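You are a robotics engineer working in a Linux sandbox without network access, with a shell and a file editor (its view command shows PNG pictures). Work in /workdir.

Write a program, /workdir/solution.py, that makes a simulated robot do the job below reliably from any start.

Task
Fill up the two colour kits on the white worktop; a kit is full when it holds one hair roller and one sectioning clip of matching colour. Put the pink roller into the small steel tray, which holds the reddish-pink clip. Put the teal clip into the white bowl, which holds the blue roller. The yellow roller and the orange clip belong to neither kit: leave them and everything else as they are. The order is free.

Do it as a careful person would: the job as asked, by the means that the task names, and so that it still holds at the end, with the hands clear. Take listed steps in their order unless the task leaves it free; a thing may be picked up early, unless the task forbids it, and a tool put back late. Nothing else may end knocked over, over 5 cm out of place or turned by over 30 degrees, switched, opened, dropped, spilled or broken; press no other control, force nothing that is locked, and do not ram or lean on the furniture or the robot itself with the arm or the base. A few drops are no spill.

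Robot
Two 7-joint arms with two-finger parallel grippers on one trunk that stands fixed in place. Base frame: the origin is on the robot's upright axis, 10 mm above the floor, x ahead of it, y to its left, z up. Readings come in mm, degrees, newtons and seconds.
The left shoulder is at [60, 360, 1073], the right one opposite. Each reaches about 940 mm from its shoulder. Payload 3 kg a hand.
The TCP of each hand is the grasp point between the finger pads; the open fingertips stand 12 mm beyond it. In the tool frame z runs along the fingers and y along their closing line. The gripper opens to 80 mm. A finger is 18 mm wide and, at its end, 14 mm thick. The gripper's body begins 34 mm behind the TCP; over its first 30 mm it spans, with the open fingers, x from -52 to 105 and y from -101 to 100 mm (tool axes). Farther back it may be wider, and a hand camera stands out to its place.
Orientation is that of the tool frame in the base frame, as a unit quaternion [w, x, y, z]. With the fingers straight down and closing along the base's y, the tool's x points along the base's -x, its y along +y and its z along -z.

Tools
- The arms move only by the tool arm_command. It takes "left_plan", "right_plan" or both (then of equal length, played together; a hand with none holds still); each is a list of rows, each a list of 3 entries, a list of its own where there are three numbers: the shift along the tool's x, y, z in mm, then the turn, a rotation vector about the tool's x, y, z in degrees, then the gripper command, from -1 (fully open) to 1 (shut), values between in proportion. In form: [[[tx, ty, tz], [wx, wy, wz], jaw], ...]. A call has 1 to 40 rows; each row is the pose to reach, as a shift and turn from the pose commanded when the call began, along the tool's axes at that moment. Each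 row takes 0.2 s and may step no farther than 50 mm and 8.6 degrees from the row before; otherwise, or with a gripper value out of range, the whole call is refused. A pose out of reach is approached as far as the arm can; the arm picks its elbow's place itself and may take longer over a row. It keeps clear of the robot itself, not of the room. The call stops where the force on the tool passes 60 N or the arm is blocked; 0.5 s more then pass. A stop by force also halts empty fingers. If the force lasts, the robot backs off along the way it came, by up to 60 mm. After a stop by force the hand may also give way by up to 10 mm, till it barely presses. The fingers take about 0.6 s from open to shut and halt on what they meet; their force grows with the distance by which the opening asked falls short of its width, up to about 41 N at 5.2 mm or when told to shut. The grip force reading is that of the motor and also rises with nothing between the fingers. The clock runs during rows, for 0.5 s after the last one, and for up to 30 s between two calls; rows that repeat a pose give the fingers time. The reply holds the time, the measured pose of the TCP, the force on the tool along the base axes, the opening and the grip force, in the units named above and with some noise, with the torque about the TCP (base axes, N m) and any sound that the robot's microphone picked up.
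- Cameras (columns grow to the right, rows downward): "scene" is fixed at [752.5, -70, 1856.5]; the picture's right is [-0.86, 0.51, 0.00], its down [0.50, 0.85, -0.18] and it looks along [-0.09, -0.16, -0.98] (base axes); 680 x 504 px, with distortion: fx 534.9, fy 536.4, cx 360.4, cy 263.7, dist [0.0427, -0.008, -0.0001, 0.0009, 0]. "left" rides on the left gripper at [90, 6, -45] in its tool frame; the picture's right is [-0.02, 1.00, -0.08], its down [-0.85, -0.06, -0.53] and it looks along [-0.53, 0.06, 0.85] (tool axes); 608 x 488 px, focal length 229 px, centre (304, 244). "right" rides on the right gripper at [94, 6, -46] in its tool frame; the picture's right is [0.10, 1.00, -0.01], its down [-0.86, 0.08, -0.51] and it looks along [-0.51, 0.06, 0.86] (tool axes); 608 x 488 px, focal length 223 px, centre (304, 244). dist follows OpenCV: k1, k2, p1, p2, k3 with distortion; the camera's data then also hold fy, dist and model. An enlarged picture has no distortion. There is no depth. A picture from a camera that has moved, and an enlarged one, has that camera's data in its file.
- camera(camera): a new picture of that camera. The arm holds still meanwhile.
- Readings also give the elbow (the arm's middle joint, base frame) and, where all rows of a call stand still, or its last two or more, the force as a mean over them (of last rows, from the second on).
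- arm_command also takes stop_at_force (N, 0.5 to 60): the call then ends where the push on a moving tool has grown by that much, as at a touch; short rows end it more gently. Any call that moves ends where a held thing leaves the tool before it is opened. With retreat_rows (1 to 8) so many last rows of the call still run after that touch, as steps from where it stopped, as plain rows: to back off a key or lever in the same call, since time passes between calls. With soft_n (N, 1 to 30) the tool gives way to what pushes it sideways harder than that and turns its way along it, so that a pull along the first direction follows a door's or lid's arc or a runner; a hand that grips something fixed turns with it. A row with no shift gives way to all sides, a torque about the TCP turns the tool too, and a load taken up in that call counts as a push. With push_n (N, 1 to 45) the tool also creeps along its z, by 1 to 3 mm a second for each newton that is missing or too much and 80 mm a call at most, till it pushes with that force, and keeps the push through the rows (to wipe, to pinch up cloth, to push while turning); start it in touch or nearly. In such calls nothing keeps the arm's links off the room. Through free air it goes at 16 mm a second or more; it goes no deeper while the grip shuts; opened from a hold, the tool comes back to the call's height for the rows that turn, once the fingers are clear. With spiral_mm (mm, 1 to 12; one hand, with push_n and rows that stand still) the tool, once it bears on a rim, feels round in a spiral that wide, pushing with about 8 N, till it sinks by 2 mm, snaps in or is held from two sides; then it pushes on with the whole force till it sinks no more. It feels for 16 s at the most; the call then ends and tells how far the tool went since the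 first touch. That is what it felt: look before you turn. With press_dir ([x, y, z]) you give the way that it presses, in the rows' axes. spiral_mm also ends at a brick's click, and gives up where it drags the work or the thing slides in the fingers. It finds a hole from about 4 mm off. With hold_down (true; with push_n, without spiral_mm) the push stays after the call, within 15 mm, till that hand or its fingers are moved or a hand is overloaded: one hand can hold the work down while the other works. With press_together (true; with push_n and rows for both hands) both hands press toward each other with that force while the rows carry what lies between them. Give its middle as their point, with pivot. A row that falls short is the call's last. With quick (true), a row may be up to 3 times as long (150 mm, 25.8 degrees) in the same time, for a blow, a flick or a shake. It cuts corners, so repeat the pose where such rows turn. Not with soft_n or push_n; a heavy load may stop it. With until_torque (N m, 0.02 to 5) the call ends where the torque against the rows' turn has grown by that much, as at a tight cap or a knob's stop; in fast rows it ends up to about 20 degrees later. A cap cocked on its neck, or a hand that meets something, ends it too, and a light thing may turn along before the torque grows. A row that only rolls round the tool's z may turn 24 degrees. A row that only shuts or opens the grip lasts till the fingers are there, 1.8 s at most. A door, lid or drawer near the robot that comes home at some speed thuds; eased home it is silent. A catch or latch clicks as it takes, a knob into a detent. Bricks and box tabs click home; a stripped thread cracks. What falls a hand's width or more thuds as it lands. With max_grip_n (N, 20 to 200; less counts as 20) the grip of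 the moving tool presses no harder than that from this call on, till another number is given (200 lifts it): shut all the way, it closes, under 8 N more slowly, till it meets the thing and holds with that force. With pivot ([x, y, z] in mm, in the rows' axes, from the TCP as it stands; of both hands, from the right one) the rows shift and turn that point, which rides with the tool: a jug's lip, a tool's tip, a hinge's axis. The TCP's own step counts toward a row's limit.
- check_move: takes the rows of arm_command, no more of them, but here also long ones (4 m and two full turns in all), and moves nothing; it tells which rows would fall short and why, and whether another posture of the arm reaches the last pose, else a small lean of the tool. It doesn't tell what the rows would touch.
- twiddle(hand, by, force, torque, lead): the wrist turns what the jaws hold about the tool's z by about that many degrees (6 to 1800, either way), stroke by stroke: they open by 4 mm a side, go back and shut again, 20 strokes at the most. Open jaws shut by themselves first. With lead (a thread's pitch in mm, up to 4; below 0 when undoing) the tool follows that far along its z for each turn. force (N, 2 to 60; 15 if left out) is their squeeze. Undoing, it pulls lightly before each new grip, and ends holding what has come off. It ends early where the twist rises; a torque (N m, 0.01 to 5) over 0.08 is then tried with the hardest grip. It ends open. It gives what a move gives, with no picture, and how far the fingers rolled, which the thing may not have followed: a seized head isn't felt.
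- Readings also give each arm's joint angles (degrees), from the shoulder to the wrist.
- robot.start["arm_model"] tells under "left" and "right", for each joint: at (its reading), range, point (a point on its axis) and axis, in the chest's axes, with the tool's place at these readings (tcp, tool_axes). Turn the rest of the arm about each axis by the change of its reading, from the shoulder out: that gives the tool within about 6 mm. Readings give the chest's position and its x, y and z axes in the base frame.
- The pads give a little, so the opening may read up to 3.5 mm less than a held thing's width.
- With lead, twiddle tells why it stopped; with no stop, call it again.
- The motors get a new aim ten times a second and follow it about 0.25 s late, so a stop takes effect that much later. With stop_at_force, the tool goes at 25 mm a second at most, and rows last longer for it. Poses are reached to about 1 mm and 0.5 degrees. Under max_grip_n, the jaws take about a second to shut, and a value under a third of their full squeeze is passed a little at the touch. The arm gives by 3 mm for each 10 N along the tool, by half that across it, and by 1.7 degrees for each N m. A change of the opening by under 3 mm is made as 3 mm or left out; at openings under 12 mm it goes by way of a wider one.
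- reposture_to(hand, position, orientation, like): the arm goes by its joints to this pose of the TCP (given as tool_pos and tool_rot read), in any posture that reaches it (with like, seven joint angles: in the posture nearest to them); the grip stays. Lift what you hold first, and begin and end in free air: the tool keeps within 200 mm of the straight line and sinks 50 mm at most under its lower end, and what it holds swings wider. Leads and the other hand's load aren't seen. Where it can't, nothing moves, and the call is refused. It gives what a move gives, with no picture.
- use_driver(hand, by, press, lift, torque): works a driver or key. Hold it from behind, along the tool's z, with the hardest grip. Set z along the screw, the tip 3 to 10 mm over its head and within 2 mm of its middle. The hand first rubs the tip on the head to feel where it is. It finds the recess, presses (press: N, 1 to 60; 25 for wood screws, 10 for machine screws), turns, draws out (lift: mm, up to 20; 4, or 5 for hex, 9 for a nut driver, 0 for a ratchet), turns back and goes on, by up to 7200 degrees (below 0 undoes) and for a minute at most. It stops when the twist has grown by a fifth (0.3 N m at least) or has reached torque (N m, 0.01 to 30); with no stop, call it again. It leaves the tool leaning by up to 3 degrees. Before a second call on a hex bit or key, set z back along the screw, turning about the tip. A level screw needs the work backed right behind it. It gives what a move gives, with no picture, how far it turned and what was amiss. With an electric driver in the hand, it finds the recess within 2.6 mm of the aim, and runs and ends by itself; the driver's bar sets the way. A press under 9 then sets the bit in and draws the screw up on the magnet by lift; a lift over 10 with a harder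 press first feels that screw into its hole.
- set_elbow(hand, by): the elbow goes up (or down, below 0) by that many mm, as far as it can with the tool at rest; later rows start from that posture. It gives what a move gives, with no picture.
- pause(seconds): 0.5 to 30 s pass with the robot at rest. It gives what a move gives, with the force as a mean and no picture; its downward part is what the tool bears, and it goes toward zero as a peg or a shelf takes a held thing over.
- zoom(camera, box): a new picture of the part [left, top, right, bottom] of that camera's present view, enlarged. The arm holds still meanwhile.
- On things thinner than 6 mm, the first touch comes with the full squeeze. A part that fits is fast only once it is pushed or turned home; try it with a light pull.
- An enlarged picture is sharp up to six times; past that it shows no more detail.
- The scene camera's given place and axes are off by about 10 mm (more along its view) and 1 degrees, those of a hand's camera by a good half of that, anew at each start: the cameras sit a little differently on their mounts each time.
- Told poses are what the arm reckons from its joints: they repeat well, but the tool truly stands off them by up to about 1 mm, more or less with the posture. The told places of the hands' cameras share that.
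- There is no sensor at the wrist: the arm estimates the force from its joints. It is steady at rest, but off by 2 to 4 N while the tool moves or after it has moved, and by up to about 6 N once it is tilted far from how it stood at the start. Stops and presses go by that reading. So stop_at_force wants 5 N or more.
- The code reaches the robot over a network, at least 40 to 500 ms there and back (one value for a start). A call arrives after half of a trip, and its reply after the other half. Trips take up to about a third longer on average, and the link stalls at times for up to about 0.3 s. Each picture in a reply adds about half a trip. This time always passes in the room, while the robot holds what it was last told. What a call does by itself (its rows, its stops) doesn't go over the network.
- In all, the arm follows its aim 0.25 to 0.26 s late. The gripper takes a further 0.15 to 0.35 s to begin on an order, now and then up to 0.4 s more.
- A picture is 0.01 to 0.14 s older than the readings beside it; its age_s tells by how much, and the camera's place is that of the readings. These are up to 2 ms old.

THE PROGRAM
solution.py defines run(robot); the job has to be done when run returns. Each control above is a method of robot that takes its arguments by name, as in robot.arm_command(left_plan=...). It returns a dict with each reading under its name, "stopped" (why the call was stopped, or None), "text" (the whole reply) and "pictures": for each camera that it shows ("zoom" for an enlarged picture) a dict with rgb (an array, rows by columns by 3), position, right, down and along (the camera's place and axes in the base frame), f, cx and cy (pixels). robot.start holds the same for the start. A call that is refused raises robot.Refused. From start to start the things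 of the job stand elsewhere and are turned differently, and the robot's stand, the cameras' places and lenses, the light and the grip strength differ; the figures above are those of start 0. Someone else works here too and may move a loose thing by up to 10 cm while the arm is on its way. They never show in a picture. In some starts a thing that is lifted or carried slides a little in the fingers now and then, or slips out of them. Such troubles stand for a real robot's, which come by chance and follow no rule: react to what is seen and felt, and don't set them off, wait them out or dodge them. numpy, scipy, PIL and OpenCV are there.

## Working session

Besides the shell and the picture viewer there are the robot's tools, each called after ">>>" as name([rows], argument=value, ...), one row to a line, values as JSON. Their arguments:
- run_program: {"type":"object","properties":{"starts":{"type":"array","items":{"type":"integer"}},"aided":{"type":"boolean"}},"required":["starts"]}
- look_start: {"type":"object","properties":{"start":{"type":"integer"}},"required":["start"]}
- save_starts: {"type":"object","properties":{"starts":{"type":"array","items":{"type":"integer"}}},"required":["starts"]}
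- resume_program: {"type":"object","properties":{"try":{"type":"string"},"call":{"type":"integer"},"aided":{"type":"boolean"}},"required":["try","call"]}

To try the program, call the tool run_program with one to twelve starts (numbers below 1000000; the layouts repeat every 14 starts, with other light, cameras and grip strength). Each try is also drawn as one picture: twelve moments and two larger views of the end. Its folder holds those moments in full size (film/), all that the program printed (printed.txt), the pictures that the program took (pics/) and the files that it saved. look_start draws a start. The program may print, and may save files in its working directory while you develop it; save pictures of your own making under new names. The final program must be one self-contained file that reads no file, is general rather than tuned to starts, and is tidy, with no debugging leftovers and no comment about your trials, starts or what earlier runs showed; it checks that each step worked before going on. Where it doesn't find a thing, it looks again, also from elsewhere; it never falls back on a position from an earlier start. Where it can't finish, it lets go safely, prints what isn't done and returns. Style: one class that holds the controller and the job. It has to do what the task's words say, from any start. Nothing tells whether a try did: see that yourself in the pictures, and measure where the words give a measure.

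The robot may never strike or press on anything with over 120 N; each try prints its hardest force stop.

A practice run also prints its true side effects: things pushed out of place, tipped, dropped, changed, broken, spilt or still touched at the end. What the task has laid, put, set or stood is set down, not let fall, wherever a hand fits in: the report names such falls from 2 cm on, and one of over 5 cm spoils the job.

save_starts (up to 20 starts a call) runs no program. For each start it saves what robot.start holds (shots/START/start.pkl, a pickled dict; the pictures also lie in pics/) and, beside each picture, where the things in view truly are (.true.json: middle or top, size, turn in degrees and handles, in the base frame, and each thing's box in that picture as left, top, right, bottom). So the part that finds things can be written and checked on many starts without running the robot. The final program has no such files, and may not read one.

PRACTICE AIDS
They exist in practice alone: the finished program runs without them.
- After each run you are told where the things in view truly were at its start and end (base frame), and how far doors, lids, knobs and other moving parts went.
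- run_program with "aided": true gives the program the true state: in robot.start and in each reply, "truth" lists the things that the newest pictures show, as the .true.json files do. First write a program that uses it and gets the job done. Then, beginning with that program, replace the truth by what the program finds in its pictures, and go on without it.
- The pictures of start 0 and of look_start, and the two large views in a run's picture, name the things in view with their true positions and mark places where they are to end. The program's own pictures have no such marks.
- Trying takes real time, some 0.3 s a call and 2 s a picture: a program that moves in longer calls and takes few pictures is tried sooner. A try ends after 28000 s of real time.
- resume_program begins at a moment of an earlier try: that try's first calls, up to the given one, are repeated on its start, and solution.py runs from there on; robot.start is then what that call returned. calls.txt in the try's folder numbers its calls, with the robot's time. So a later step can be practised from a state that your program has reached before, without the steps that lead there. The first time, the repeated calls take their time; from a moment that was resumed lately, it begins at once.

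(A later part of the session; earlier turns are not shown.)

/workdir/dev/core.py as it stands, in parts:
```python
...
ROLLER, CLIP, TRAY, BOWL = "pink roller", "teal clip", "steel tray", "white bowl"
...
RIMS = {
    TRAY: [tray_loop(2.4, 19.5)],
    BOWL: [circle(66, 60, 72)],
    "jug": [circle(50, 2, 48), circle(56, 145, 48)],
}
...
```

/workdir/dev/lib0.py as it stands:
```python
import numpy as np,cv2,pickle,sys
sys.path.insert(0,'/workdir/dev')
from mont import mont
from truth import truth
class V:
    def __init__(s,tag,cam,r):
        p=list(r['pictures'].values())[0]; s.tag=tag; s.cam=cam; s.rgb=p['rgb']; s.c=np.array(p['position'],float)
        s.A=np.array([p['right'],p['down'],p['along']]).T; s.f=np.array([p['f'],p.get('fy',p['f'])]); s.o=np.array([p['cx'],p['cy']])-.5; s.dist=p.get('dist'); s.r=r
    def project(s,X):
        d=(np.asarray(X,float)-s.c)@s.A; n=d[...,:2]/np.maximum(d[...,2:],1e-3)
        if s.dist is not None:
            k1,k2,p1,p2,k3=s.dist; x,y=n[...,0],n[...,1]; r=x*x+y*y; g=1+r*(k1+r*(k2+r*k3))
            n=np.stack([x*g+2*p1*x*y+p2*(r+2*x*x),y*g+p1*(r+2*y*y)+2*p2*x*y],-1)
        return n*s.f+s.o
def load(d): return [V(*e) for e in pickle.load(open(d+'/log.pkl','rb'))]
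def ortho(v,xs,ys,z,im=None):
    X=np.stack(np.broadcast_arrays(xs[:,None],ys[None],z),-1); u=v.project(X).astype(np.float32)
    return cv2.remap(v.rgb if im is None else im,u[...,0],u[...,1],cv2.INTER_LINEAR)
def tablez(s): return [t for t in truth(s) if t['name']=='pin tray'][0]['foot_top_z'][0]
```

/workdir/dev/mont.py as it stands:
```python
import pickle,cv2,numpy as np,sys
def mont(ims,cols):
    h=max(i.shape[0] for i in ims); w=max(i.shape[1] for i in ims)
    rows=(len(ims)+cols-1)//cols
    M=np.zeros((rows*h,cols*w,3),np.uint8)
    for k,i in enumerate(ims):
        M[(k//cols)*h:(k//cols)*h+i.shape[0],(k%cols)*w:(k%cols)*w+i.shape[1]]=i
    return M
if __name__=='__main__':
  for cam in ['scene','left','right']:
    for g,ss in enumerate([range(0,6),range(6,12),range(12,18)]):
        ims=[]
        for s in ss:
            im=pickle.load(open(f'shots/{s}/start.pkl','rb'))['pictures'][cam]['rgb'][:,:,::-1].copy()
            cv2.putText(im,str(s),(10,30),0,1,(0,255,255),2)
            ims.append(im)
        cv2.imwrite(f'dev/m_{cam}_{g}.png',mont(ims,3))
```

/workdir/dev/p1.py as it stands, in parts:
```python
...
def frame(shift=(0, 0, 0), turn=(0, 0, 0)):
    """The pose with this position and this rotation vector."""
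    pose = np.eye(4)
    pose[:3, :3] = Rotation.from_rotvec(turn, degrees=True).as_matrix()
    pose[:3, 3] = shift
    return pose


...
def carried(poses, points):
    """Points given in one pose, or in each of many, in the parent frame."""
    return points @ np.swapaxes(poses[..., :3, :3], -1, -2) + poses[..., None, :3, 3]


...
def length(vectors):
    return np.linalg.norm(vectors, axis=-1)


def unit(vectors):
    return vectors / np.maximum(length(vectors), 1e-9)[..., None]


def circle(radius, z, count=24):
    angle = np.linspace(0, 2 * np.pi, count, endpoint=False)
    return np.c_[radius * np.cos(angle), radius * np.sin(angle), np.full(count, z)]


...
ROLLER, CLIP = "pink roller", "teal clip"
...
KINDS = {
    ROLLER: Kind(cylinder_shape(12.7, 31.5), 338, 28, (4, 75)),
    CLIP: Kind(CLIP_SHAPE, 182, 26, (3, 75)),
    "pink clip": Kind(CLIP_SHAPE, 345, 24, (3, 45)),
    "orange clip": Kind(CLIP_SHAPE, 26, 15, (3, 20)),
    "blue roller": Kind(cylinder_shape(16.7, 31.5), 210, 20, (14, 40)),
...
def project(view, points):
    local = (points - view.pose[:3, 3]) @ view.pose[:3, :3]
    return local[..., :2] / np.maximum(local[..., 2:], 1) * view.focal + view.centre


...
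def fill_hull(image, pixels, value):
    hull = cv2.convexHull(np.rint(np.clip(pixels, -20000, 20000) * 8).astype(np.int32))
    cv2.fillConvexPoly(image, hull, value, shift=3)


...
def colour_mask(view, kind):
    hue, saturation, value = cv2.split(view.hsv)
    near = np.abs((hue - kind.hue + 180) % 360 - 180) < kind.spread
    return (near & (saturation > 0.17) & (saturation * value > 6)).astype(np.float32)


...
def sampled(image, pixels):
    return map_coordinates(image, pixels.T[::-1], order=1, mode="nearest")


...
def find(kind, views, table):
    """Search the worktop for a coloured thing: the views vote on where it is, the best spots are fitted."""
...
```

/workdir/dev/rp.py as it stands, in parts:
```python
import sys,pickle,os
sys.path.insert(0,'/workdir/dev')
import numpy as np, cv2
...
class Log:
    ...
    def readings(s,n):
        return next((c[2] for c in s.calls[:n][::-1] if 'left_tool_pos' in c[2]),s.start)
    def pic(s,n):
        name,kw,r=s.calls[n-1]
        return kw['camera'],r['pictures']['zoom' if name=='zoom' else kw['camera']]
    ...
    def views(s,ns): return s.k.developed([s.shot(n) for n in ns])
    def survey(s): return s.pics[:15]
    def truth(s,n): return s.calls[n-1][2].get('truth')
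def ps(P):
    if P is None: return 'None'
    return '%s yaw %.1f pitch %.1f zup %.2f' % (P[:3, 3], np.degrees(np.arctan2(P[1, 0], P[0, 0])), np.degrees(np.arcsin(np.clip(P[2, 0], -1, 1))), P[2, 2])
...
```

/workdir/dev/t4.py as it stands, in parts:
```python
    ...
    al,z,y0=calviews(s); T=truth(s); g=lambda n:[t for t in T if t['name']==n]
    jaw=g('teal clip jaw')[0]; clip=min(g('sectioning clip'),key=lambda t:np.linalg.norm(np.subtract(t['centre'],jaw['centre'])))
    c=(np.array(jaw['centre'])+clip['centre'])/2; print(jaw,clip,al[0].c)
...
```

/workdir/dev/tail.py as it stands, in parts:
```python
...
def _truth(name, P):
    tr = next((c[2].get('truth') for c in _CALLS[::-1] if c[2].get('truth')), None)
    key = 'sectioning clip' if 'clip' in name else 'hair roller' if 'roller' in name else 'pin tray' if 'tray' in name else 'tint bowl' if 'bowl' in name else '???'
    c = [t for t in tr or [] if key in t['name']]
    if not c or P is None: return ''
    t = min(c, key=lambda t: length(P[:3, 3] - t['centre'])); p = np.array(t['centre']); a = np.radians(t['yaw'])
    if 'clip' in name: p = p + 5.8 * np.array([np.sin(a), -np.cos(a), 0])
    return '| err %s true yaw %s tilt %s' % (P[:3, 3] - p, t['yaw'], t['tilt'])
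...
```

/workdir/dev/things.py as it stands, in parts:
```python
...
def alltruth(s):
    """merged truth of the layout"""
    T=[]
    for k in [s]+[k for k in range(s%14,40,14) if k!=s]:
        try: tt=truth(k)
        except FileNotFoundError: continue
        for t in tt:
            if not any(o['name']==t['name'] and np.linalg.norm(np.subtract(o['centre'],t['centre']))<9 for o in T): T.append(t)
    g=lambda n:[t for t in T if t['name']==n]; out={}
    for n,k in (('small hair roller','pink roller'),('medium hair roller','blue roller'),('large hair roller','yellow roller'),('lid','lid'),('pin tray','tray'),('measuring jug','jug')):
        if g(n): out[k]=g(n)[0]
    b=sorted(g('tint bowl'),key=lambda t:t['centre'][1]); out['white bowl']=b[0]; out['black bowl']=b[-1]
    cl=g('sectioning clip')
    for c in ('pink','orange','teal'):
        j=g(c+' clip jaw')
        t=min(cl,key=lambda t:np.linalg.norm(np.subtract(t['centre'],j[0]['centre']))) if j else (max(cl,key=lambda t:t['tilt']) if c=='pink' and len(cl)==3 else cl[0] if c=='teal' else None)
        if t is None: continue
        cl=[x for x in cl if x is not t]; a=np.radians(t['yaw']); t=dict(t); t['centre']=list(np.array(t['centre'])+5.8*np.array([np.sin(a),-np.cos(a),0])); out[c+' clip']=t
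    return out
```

View /tmp/a.png

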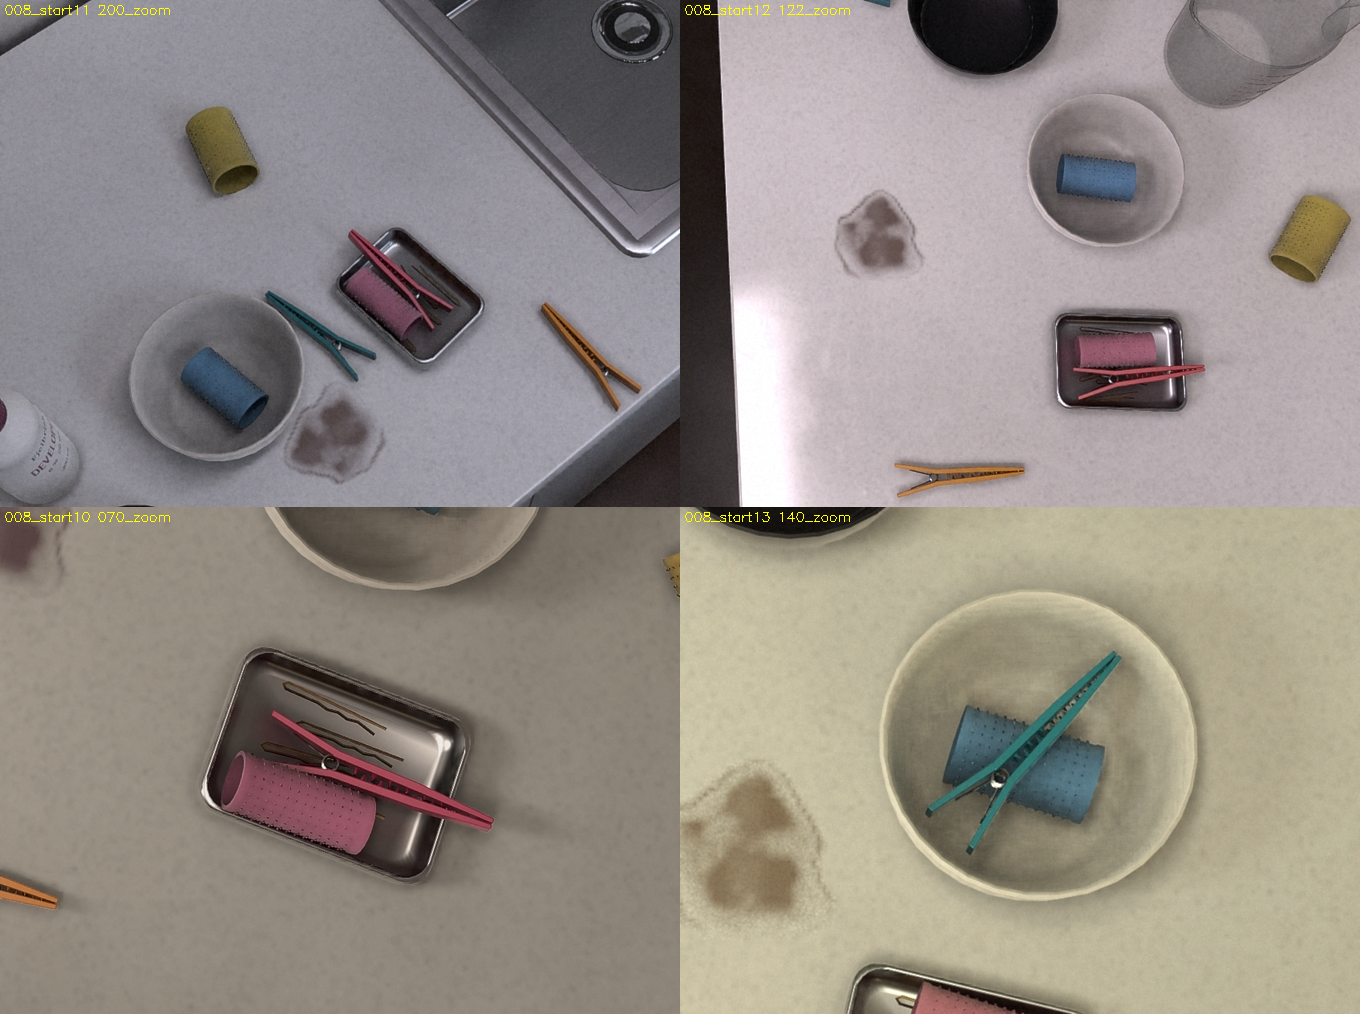

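```bash
cd /workdir && awk '$1>140 && $1<166' runs/008_start12/notes.txt | cut -c1-200 | head -24; cat > /tmp/t.py <<'E'
import sys; sys.path.insert(0,'/workdir/dev')
from rp import *
for d in ('008_start13','007_start1','007_start2','008_start11'):
    L=Log(d); last={}
    print(d)
    for n in range(1,len(L.calls)+1):
        for t in L.truth(n) or []:
            if t['name'] in('teal clip jaw','pin tray') or (t['name']=='tint bowl' and length(np.array(t['centre'][:2])-L.things[BOWL][:2,3])<30):
                c=tuple(t['centre'][:2])
                if t['name'] in last and length(np.subtract(c,last[t['name']][0]))>1.5 and t['centre'][2]<L.table+35: print('  ',t['name'],last[t['name']],'->',c,n,L.readings(n)['time'])
                last[t['name']]=(c,n)
E
python3 /tmp/t.py; awk '$1>98 && $1<112' runs/008_start13/notes.txt | cut -c1-200 | grep -v find
```

```text
 142.7   #81 right 12 rows -> [569.9 -53.4 965.6  34.8   3.6 -83.7] w 40.0 g 0.0 F [-0.4, 2.1, 1.6] q [-92 -34 108 119  77  68  61]  
 142.7 fit pink roller [570.1 -49.7 946.3] yaw -87.7 pitch -90.0 zup -0.00 score 0.62 w 1.0 | err [1.1 1.3 0.3] true yaw -25.0 tilt 90 (0.0s)
 145.1   #83 right 4 rows -> [569.8 -53.3 965.7  34.8   3.6 -83.7] w 27.2 g 17.8 F [-0.4, 2.0, 1.4] q [-92 -34 108 119  77  68  61]  
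 147.0   #84 right 7 rows -> [ 569.1  -53.8 1010.5   34.7    3.6  -83.6] w 27.2 g 17.4 F [0.2, 1.3, -0.8] q [-87 -30 103 118  72  70  65]  
 147.0 fit pink roller [569.2 -52.  990. ] yaw 89.8 pitch -86.3 zup 0.01 score 0.99 w 1.2 | err [ 0.2 -1.  -1. ] true yaw 9.0 tilt 90 (0.0s)
 147.0 > put pink roller
 150.8   #88 right 13 rows -> [ 841.4  -44.  1011.     5.5  -29.6  -13.1] w 27.4 g 18.5 F [-0.8, 1.4, 1.4] q [-120  -66  114   66   64   50   12]  
 150.8 fit pink roller [860.5 -43.7 993.6] yaw -1.3 pitch -35.2 zup 0.22 score 0.94 w 1.0 | err [ 1.5  0.3 -0.4] true yaw -2.0 tilt 60 (0.0s)
 150.8 fit_rims steel tray [845.8 -67.6 914.8] yaw 176.7 pitch 0.0 zup 1.00 score 0.60 w 2.0 | err [-0.2  0.4 -9.2] true yaw 177.0 tilt 0 (0.0s)
 152.9   #92 right 5 rows -> [838.2 -43.9 992.4   1.6 -34.  -10.1] w 27.4 g 18.9 F [-0.5, 0.5, 3.3] q [-117  -69  112   70   64   44    9]  
 152.9 > lower right [838.  -44.1 967.3   1.6 -34.5 -10.2]
 155.3   #93 right 9 rows -> [837.8 -44.2 967.6   1.5 -34.6 -10.1] w 27.4 g 18.8 F [-1.0, 1.4, 2.5] q [-117  -70  114   71   65   41    8]  
 156.9   #94 right 4 rows -> [837.8 -44.2 967.6   1.5 -34.6 -10.1] w 35.3 g 0.1 F [-1.0, 1.5, 2.8] q [-117  -70  114   71   65   41    8]  
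 158.9   #95 right 7 rows -> [ 837.4  -45.8 1027.9    1.6  -34.6  -10.1] w 35.3 g 0.1 F [-0.8, 1.5, 1.7] q [-116  -67  110   70   63   46   10]  
 158.9 > inspect pink roller right
 160.6   #96 right 3 rows -> [ 813.7  -55.6 1067.8    1.8  -34.6  -10. ] w 79.8 g 0.1 F [-0.5, 1.9, 1.0] q [-111  -62  107   78   62   47    7]  
 161.9   #98 right 3 rows -> [ 790.5  -65.3 1108.3    1.8  -34.6  -10. ] w 79.8 g 0.0 F [1.3, 1.5, -0.2] q [-106  -57  103   83   59   48    6]  
 165.6   #100 right 15 rows -> [ 398.2 -427.9 1178.3   11.1  -16.4   34.8] w 79.8 g 0.0 F [-1.7, 1.0, 0.7] q [-50 -52  22 146  36  78 -76]  
 165.6 find pink roller [822.5 -57.2 951.3] yaw -0.2 pitch 7.8 zup 0.99 score 0.43 w 3.0 | err [-20.5   0.8  18.3] true yaw 0.0 tilt 12 (0.4s)
 165.6 find pink clip [850.  -85.7 937.1] yaw 17.2 pitch 7.1 zup 0.99 score 0.25 w 3.0 | err [ 236.7 -374.9   16.1] true yaw -7.0 tilt 1 (1.2s)
 165.6 !  inspect the pink roller is not seen in the steel tray
 165.6 > recover
008_start13
   teal clip jaw ((649.0, -60.0), 60) -> (694.0, -21.0) 61 102.1
   tint bowl ((807.0, 8.0), 101) -> (811.0, 9.0) 102 173.3
007_start1
   teal clip jaw ((652.0, 49.0), 97) -> (656.0, -48.0) 100 181.2
007_start2
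   teal clip jaw ((610.0, -108.0), 54) -> (619.0, -58.0) 57 106.2
008_start11
   teal clip jaw ((641.0, -181.0), 56) -> (735.0, -189.0) 57 102.1
  99.8   #57 right 14 rows -> [643.3 -64.2 974.8  -0.8 -10.   -4.8] w 79.7 g 0.1 F [-0.2, 1.0, 0.6] q [ 17  20  12 109 -14  44  42]  
  99.8 fit teal clip [648.6 -64.6 911.1] yaw 175.3 pitch 0.0 zup 1.00 score 0.92 w 2.0 | err [-0.9  1.6  0.1] true yaw 175.0 tilt 1 (0.0s)
 102.1   #61 right 6 rows -> [641.9 -63.8 954.9  -0.8 -10.1  -4.8] w 44.6 g 0.1 F [0.7, 2.3, 0.3] q [ 18  22  11 110 -14  41  42]  
 102.1 fit teal clip [659.  -51.2 911.1] yaw -173.7 pitch 0.0 zup 1.00 score 0.00 w 1.0 | err [-36.7 -24.9   0.1] true yaw -167.0 tilt 1 (0.0s)
 102.1 > recover
 104.0   #63 right 4 rows -> [641.9 -63.8 954.8  -0.8 -10.1  -4.8] w 54.5 g 0.1 F [0.7, 2.4, 0.3] q [ 18  22  11 110 -14  41  42]  
 106.0   #64 right 7 rows -> [ 641.4  -64.  1015.3   -0.8  -10.1   -4.8] w 54.5 g 0.1 F [1.0, 2.3, 0.5] q [ 17  17  12 107 -12  48  40]  
 109.2   #65 right 13 rows -> [ 400.8 -430.1 1180.2   11.   -15.8   35.1] w 79.7 g 0.2 F [-0.4, 2.8, -0.9] q [  5 -50 -18 148  -1  66 -44]  
```

```bash
cd /workdir && cat dev/things.py; cat > dev/stats.py <<'E'
import sys,glob,re; sys.path.insert(0,'/workdir/dev')
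from rp import *
def pose_of(t): return frame(t['centre'],(0,0,t['yaw']))
for d in sys.argv[1:]:
    L=Log(d)
    if not L.S: continue
    T=L.things[TRAY]
    if T[0,0]<0: T=T@frame(turn=(0,0,180))
    iT=np.linalg.inv(T); ty=np.degrees(np.arctan2(T[1,0],T[0,0]))
    pc=[];ro=[];bl=[]
    for n in range(1,len(L.calls)+1):
        for t in L.truth(n) or []:
            if t['name']=='pink clip jaw':
                c=min([u for u in L.truth(n) if u['name']=='sectioning clip'],key=lambda u:length(np.subtract(u['centre'],t['centre'])),default=None)
                if c and length(np.subtract(c['centre'],t['centre']))<20: pc.append(np.r_[carried(iT,np.array([c['centre']]))[0],(c['yaw']-ty)%360-180])
            if t['name']=='small hair roller': ro.append(np.r_[carried(iT,np.array([t['centre']]))[0],(t['yaw']-ty+90)%180-90])
            if t['name']=='medium hair roller': bl.append(np.r_[t['centre'],t['yaw']])
    est=iT@L.things['pink clip']
    print(d[-12:],'pink',pc[0] if pc else '',pc[-1]-pc[0] if pc else '','est',est[:3,3],'roller',ro[-1],'blue',bl[-1]-bl[0] if bl else '')
E
python3 dev/stats.py runs/006* runs/007* runs/008*
```

```text
from lib0 import *
def alltruth(s):
    """merged truth of the layout"""
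    T=[]
    for k in [s]+[k for k in range(s%14,40,14) if k!=s]:
        try: tt=truth(k)
        except FileNotFoundError: continue
        for t in tt:
            if not any(o['name']==t['name'] and np.linalg.norm(np.subtract(o['centre'],t['centre']))<9 for o in T): T.append(t)
    g=lambda n:[t for t in T if t['name']==n]; out={}
    for n,k in (('small hair roller','pink roller'),('medium hair roller','blue roller'),('large hair roller','yellow roller'),('lid','lid'),('pin tray','tray'),('measuring jug','jug')):
        if g(n): out[k]=g(n)[0]
    b=sorted(g('tint bowl'),key=lambda t:t['centre'][1]); out['white bowl']=b[0]; out['black bowl']=b[-1]
    cl=g('sectioning clip')
    for c in ('pink','orange','teal'):
        j=g(c+' clip jaw')
        t=min(cl,key=lambda t:np.linalg.norm(np.subtract(t['centre'],j[0]['centre']))) if j else (max(cl,key=lambda t:t['tilt']) if c=='pink' and len(cl)==3 else cl[0] if c=='teal' else None)
        if t is None: continue
        cl=[x for x in cl if x is not t]; a=np.radians(t['yaw']); t=dict(t); t['centre']=list(np.array(t['centre'])+5.8*np.array([np.sin(a),-np.cos(a),0])); out[c+' clip']=t
    return out
s/006_start0 pink [20.  -9.8 20.3  2.9] [0. 0. 0. 1.] est [17.7 -3.3 22.3] roller [ 2.9 22.1 17.3 -0.1] blue [0. 0. 0. 0.]
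s/007_start1 pink [18.3 -9.1 20.5  0.3] [0. 0. 0. 0.] est [18.  -2.3 20.5] roller [ 4.7 20.1 19.5 -3.7] blue [0. 0. 0. 0.]
s/007_start2 pink [18.1 -8.  19.7  1.1] [ 0.2 -1.   0.   1. ] est [17.6 -1.8 21.1] roller [-1.3 22.8 17.7 -0.9] blue [0. 0. 0. 0.]
s/007_start3 pink [18.9 -9.4 20.7  0. ] [0. 0. 0. 0.] est [18.1 -2.9 24. ] roller [ 7.9 19.6 19.7 -5. ] blue [0. 0. 0. 0.]
s/007_start4 pink [19.8 -8.4 20.  -0.3] [-0.2 -1.   0.   1. ] est [17.8 -1.8 22.9] roller [ 2.9 19.4 17.  -5.3] blue [0. 0. 0. 0.]
s/007_start5 pink [20.3 -6.9 21.   0.2] [-0.4 -0.9  0.   1. ] est [19.3 -1.  21. ] roller [ 9.5 20.1 20.  -3.8] blue [0. 0. 0. 0.]
s/007_start6 pink [18.6 -7.6 21.2  1.9] [0. 0. 0. 0.] est [18.1 -1.8 22.1] roller [-107.9 -173.    32.2   50.9] blue [0. 0. 0. 0.]
s/007_start7 pink [18.9 -8.9 20.1 -0.2] [-0.4 -0.9  0.   1. ] est [18.  -2.5 21.9] roller [ 6.5 18.8 18.1 -3.2] blue [0. 0. 0. 0.]
/008_start10 pink [19.1 -8.2 20.6  0.6] [-0.1  1.  -1.  -2. ] est [17.9 -1.4 23. ] roller [-11.3 -22.3  22.6   2.6] blue [ 0. -1.  1.  0.]
/008_start11 pink [19.4 -7.5 20.6  0.6] [0. 0. 0. 0.] est [19.3 -3.2 21.2] roller [ 9.1 22.7 18.6  0.6] blue [0. 0. 0. 0.]
/008_start12 pink [19.3 -9.7 20.2 -0.9] [-3.6 -8.2 -1.   9. ] est [17.8 -2.1 21.9] roller [-3.7  9.  18.2  3.1] blue [0. 0. 0. 0.]
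/008_start13 pink [19.3 -8.7 20.4  0.5] [0. 0. 0. 1.] est [19.  -2.  20.8] roller [ 5.5 20.7 19.4 -4.5] blue [3. 1. 0. 0.]
s/008_start8 pink [19.9 -9.2 20.3  0.5] [-0.1 -1.   0.   1. ] est [18.3 -2.5 21.6] roller [-0.4 19.9 18.3 -5.5] blue [0. 0. 0. 0.]
s/008_start9 pink [19.2 -9.4 20.6  1.8] [0. 0. 0. 0.] est [17.4 -2.6 22.3] roller [ 2.7 22.7 19.6  0.8] blue [0. 0. 0. 0.]
```

```bash
cd /workdir && cat >> dev/rp.py <<'E'
def surveys(L):
    """lists of picture calls that make up whole surveys"""
    out=[]; P=L.pics; cams=''.join(L.pic(n)[0][0] for n in P); i=0
    import re
    for m in re.finditer('sssrrrrrrllllll',cams): out.append(P[m.start():m.end()])
    return out
def truths(L,ns):
    T=[]
    for n in ns:
        for t in L.truth(n) or []:
            if not any(o['name']==t['name'] and length(np.subtract(o['centre'],t['centre']))<9 for o in T): T.append(t)
    g=lambda n:[t for t in T if t['name']==n]; out={}
    for n,k in (('small hair roller',ROLLER),('medium hair roller','blue roller'),('large hair roller','yellow roller'),('lid','bottle cap'),('pin tray',TRAY),('measuring jug','jug')):
        if g(n): out[k]=g(n)[0]
    b=sorted(g('tint bowl'),key=lambda t:t['centre'][1])
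    if len(b)==2: out[BOWL]=b[0]; out['black bowl']=b[-1]
    cl=g('sectioning clip')
    for c in ('pink','orange','teal'):
        j=g(c+' clip jaw')
        if not j or not cl: continue
        t=min(cl,key=lambda t:length(np.subtract(t['centre'],j[0]['centre'])))
        if length(np.subtract(t['centre'],j[0]['centre']))>20: continue
        t=dict(t); t['centre']=(np.array(t['centre'])+j[0]['centre'])/2; out[c+' clip']=t
    return out
E
cat > /tmp/t.py <<'E'
import sys,glob; sys.path.insert(0,'/workdir/dev')
from rp import *
# colour statistics inside true roller / pink clip / and the rest of the tray
import matplotlib
E
python3 /tmp/t.py; cat > /tmp/t.py <<'E'
import sys,glob; sys.path.insert(0,'/workdir/dev')
from rp import *
for d in sorted(glob.glob('/workdir/runs/00[678]*')):
    L=Log(d); S=surveys(L)
    print(d[-11:],len(S),[ (length(np.subtract(t[ROLLER]['centre'],t[TRAY]['centre']))<40) if ROLLER in t else None for t in (truths(L,s) for s in S)])
L=Log('007_start6'); V=L.views(L.survey())
f=core.fit
def g(kind,views,start,*a):
    m=f(kind,views,start,*a); print(ps(start),'->',ps(m.pose),round(m.score,2)); return m
core.fit=g
find(KINDS[ROLLER],V,L.table)
print(L.truth(L.pics[0])[0])
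E
python3 /tmp/t.py
```

```text
/006_start0 1 [np.False_]
/007_start1 3 [np.False_, np.False_, np.True_]
/007_start2 3 [np.False_, np.True_, np.True_]
/007_start3 5 [np.False_, np.True_, np.True_, np.True_, np.True_]
/007_start4 1 [np.False_]
/007_start5 1 [np.False_]
/007_start6 1 [np.False_]
/007_start7 7 [np.False_, np.True_, np.True_, np.True_, np.True_, np.True_, np.True_]
008_start10 1 [np.False_]
008_start11 6 [np.False_, np.True_, np.True_, np.True_, np.True_, np.True_]
008_start12 3 [np.False_, np.False_, np.True_]
008_start13 2 [np.False_, np.True_]
/008_start8 1 [np.False_]
/008_start9 1 [np.False_]
[765.  -95.  930.8] yaw 0.0 pitch 0.0 zup 1.00 -> [765.5 -97.4 930.9] yaw -3.5 pitch 9.3 zup 0.96 0.29
[786.  -95.  933.8] yaw 0.0 pitch 0.0 zup 1.00 -> [778.5 -95.8 930.1] yaw 1.8 pitch 0.3 zup 0.96 0.24
[780.  -95.  933.8] yaw 165.0 pitch 0.0 zup 1.00 -> [777.4 -95.4 930.6] yaw -179.7 pitch -3.7 zup 0.77 0.21
[744.  -95.  927.8] yaw 0.0 pitch 0.0 zup 1.00 -> [742.8 -95.3 927.9] yaw -5.7 pitch 5.7 zup 0.96 0.34
[738.  -95.  927.8] yaw 165.0 pitch 0.0 zup 1.00 -> [742.5 -95.2 928. ] yaw 173.9 pitch -5.8 zup 0.99 0.34
{'name': 'small hair roller', 'centre': [633.0, -260.0, 941.0], 'size': [63.0, 27.0, 27.0], 'yaw': -131.0, 'tilt': 90, 'foot_top_z': [909.0, 972.0]}Traceback (most recent call last):
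  File "/tmp/t.py", line 4, in <module>
    import matplotlib
ModuleNotFoundError: No module named 'matplotlib'
```

```bash
cd /workdir && cat >> dev/rp.py <<'E'
def true_pose(name,t):
    if 'roller' in name:
        h=t['foot_top_z'][1]-t['foot_top_z'][0]
        if h>58: return frame(t['centre'],(0,90,0))
        return frame(t['centre'],(0,0,t['yaw']))
    if name=='pink clip': return frame(t['centre'],(0,0,t['yaw']))@frame(turn=(0,t['tilt'],0))
    return frame(t['centre'],(0,0,t['yaw']))
E
cat > /tmp/t.py <<'E'
import sys,glob; sys.path.insert(0,'/workdir/dev')
from rp import *
np.set_printoptions(precision=2)
def area(v,name,P,er):
    a=np.zeros(v.seen.shape,np.uint8)
    for part in KINDS[name].shape.parts: fill_hull(a,project(v,carried(P,np.vstack(part))),1)
    k=np.ones((2*abs(er)+1,)*2,np.uint8)
    return (cv2.erode(a,k) if er>0 else cv2.dilate(a,k))>0
for d,k in (('007_start1',2),('007_start2',1),('007_start3',1),('007_start7',1),('008_start11',1),('008_start12',2),('008_start13',1),('007_start6',0)):
    L=Log(d); ns=surveys(L)[k]; T=truths(L,ns); V=L.views(ns)
    for cam in('scene','right','left'):
        F={'ro':[],'cl':[],'bg':[]}
        for v in V:
            if v.camera!=cam: continue
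            tr=L.things[TRAY]
            if unit(v.pose[:3,3]-tr[:3,3])[2]<.65: continue
            ring=project(v,carried(tr,circle(85,0,48))); ring=ring[sampled(v.seen,ring)>.9]
            if len(ring)<10: continue
            w=np.median(sampled(v.hsv[...,2],ring))
            a=np.zeros(v.seen.shape,np.uint8); fill_hull(a,project(v,carried(tr,RIMS[TRAY][0])),1)
            R,C=true_pose(ROLLER,T[ROLLER]),true_pose('pink clip',T['pink clip'])
            m=colour_mask(v,KINDS[ROLLER])>0; s=v.seen>0
            f=np.dstack([(v.hsv[...,0]+180)%360+180,v.hsv[...,1],v.hsv[...,1]*v.hsv[...,2]/w])
            F['ro'].append(f[s&area(v,ROLLER,R,1)&~area(v,'pink clip',C,-1)]); F['cl'].append(f[s&area(v,'pink clip',C,0)&~area(v,ROLLER,R,-1)])
            F['bg'].append(f[s&(a>0)&m&~area(v,'pink clip',C,-2)&~area(v,ROLLER,R,-2)])
        print(d[-7:],cam[0],*['%s h%3.0f s%s c%s |'%(k,np.median(x[:,0]),np.percentile(x[:,1],[15,50,85]),np.percentile(x[:,2],[15,50,85])) for k,x in ((k,np.vstack(x)) for k,x in F.items() if x)])
E
python3 /tmp/t.py
```

```text
_start1 s ro h342 s[0.35 0.37 0.38] c[0.23 0.29 0.31] | cl h344 s[0.21 0.38 0.43] c[0.12 0.28 0.37] | bg h349 s[0.19 0.25 0.33] c[0.05 0.06 0.08] |
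_start1 r ro h342 s[0.34 0.39 0.42] c[0.2  0.28 0.32] | cl h343 s[0.4  0.56 0.68] c[0.15 0.29 0.42] | bg h346 s[0.19 0.24 0.32] c[0.05 0.07 0.09] |
_start1 l ro h345 s[0.31 0.36 0.38] c[0.15 0.24 0.29] | cl h346 s[0.32 0.55 0.65] c[0.14 0.3  0.42] | bg h358 s[0.2  0.29 0.4 ] c[0.04 0.06 0.07] |
_start2 s ro h339 s[0.32 0.35 0.37] c[0.2  0.27 0.29] | cl h348 s[0.1  0.37 0.48] c[0.08 0.25 0.34] | bg h343 s[0.19 0.23 0.27] c[0.05 0.06 0.07] |
_start2 r ro h338 s[0.36 0.4  0.43] c[0.24 0.31 0.35] | cl h347 s[0.35 0.56 0.67] c[0.14 0.29 0.42] | bg h350 s[0.18 0.24 0.33] c[0.05 0.07 0.09] |
_start2 l ro h339 s[0.32 0.37 0.39] c[0.14 0.27 0.31] | cl h349 s[0.23 0.41 0.57] c[0.12 0.23 0.35] | bg h359 s[0.18 0.24 0.35] c[0.04 0.06 0.08] |
_start3 s ro h343 s[0.38 0.41 0.42] c[0.27 0.35 0.39] | cl h345 s[0.18 0.45 0.51] c[0.16 0.33 0.44] | bg h357 s[0.19 0.26 0.34] c[0.07 0.09 0.11] |
_start3 r ro h344 s[0.32 0.36 0.39] c[0.26 0.33 0.36] | cl h349 s[0.3  0.48 0.61] c[0.17 0.29 0.43] | bg h361 s[0.19 0.23 0.29] c[0.07 0.09 0.11] |
_start3 l ro h339 s[0.33 0.37 0.39] c[0.2  0.32 0.37] | cl h343 s[0.3  0.49 0.62] c[0.17 0.31 0.45] | bg h362 s[0.2  0.26 0.36] c[0.07 0.08 0.1 ] |
_start7 s ro h334 s[0.38 0.41 0.42] c[0.27 0.34 0.36] | cl h341 s[0.22 0.37 0.4 ] c[0.13 0.27 0.34] | bg h347 s[0.19 0.25 0.38] c[0.04 0.06 0.07] |
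_start7 r ro h337 s[0.36 0.39 0.41] c[0.22 0.32 0.36] | cl h345 s[0.3  0.53 0.65] c[0.13 0.3  0.41] | bg h350 s[0.2  0.25 0.33] c[0.05 0.07 0.09] |
_start7 l ro h331 s[0.34 0.37 0.38] c[0.13 0.26 0.3 ] | cl h339 s[0.31 0.53 0.64] c[0.11 0.26 0.37] | bg h350 s[0.2  0.27 0.4 ] c[0.04 0.06 0.08] |
start11 s ro h342 s[0.32 0.35 0.36] c[0.13 0.24 0.27] | cl h350 s[0.29 0.46 0.57] c[0.08 0.26 0.38] | bg h355 s[0.21 0.29 0.39] c[0.05 0.06 0.07] |
start11 r ro h344 s[0.33 0.38 0.38] c[0.13 0.27 0.31] | cl h352 s[0.26 0.49 0.65] c[0.09 0.28 0.45] | bg h356 s[0.2  0.27 0.37] c[0.05 0.07 0.11] |
start11 l ro h347 s[0.08 0.36 0.38] c[0.04 0.15 0.26] | cl h355 s[0.3  0.58 0.69] c[0.11 0.22 0.38] | bg h363 s[0.24 0.35 0.44] c[0.06 0.09 0.12] |
start12 s ro h342 s[0.32 0.34 0.36] c[0.2  0.27 0.29] | cl h356 s[0.38 0.45 0.53] c[0.17 0.32 0.4 ] | bg h340 s[0.18 0.23 0.27] c[0.05 0.07 0.1 ] |
start12 r ro h339 s[0.32 0.36 0.39] c[0.18 0.27 0.3 ] | cl h352 s[0.39 0.55 0.65] c[0.13 0.31 0.43] | bg h348 s[0.19 0.24 0.33] c[0.04 0.05 0.07] |
start12 l ro h343 s[0.33 0.35 0.37] c[0.14 0.24 0.28] | cl h355 s[0.37 0.57 0.65] c[0.14 0.31 0.42] | bg h352 s[0.19 0.23 0.45] c[0.04 0.05 0.07] |
start13 s ro h343 s[0.32 0.34 0.35] c[0.23 0.3  0.31] | cl h353 s[0.37 0.49 0.53] c[0.21 0.39 0.48] | bg h355 s[0.18 0.22 0.28] c[0.05 0.07 0.08] |
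start13 r ro h346 s[0.3  0.33 0.36] c[0.2  0.28 0.3 ] | cl h356 s[0.33 0.56 0.66] c[0.18 0.34 0.49] | bg h362 s[0.18 0.22 0.31] c[0.05 0.07 0.08] |
start13 l ro h339 s[0.28 0.32 0.35] c[0.13 0.24 0.28] | cl h349 s[0.31 0.52 0.65] c[0.14 0.32 0.48] | bg h359 s[0.19 0.24 0.34] c[0.05 0.06 0.09] |
_start6 s ro h344 s[0.04 0.24 0.38] c[0.02 0.06 0.17] | cl h347 s[0.32 0.41 0.46] c[0.18 0.31 0.38] | bg h348 s[0.18 0.21 0.28] c[0.05 0.05 0.07] |
_start6 r ro h335 s[0.24 0.34 0.45] c[0.07 0.15 0.2 ] | cl h348 s[0.33 0.53 0.65] c[0.18 0.31 0.43] | bg h351 s[0.19 0.24 0.32] c[0.05 0.07 0.09] |
_start6 l ro h334 s[0.3  0.35 0.43] c[0.1  0.16 0.19] | cl h347 s[0.29 0.48 0.61] c[0.1  0.24 0.38] | bg h358 s[0.19 0.26 0.37] c[0.05 0.06 0.08] |
```

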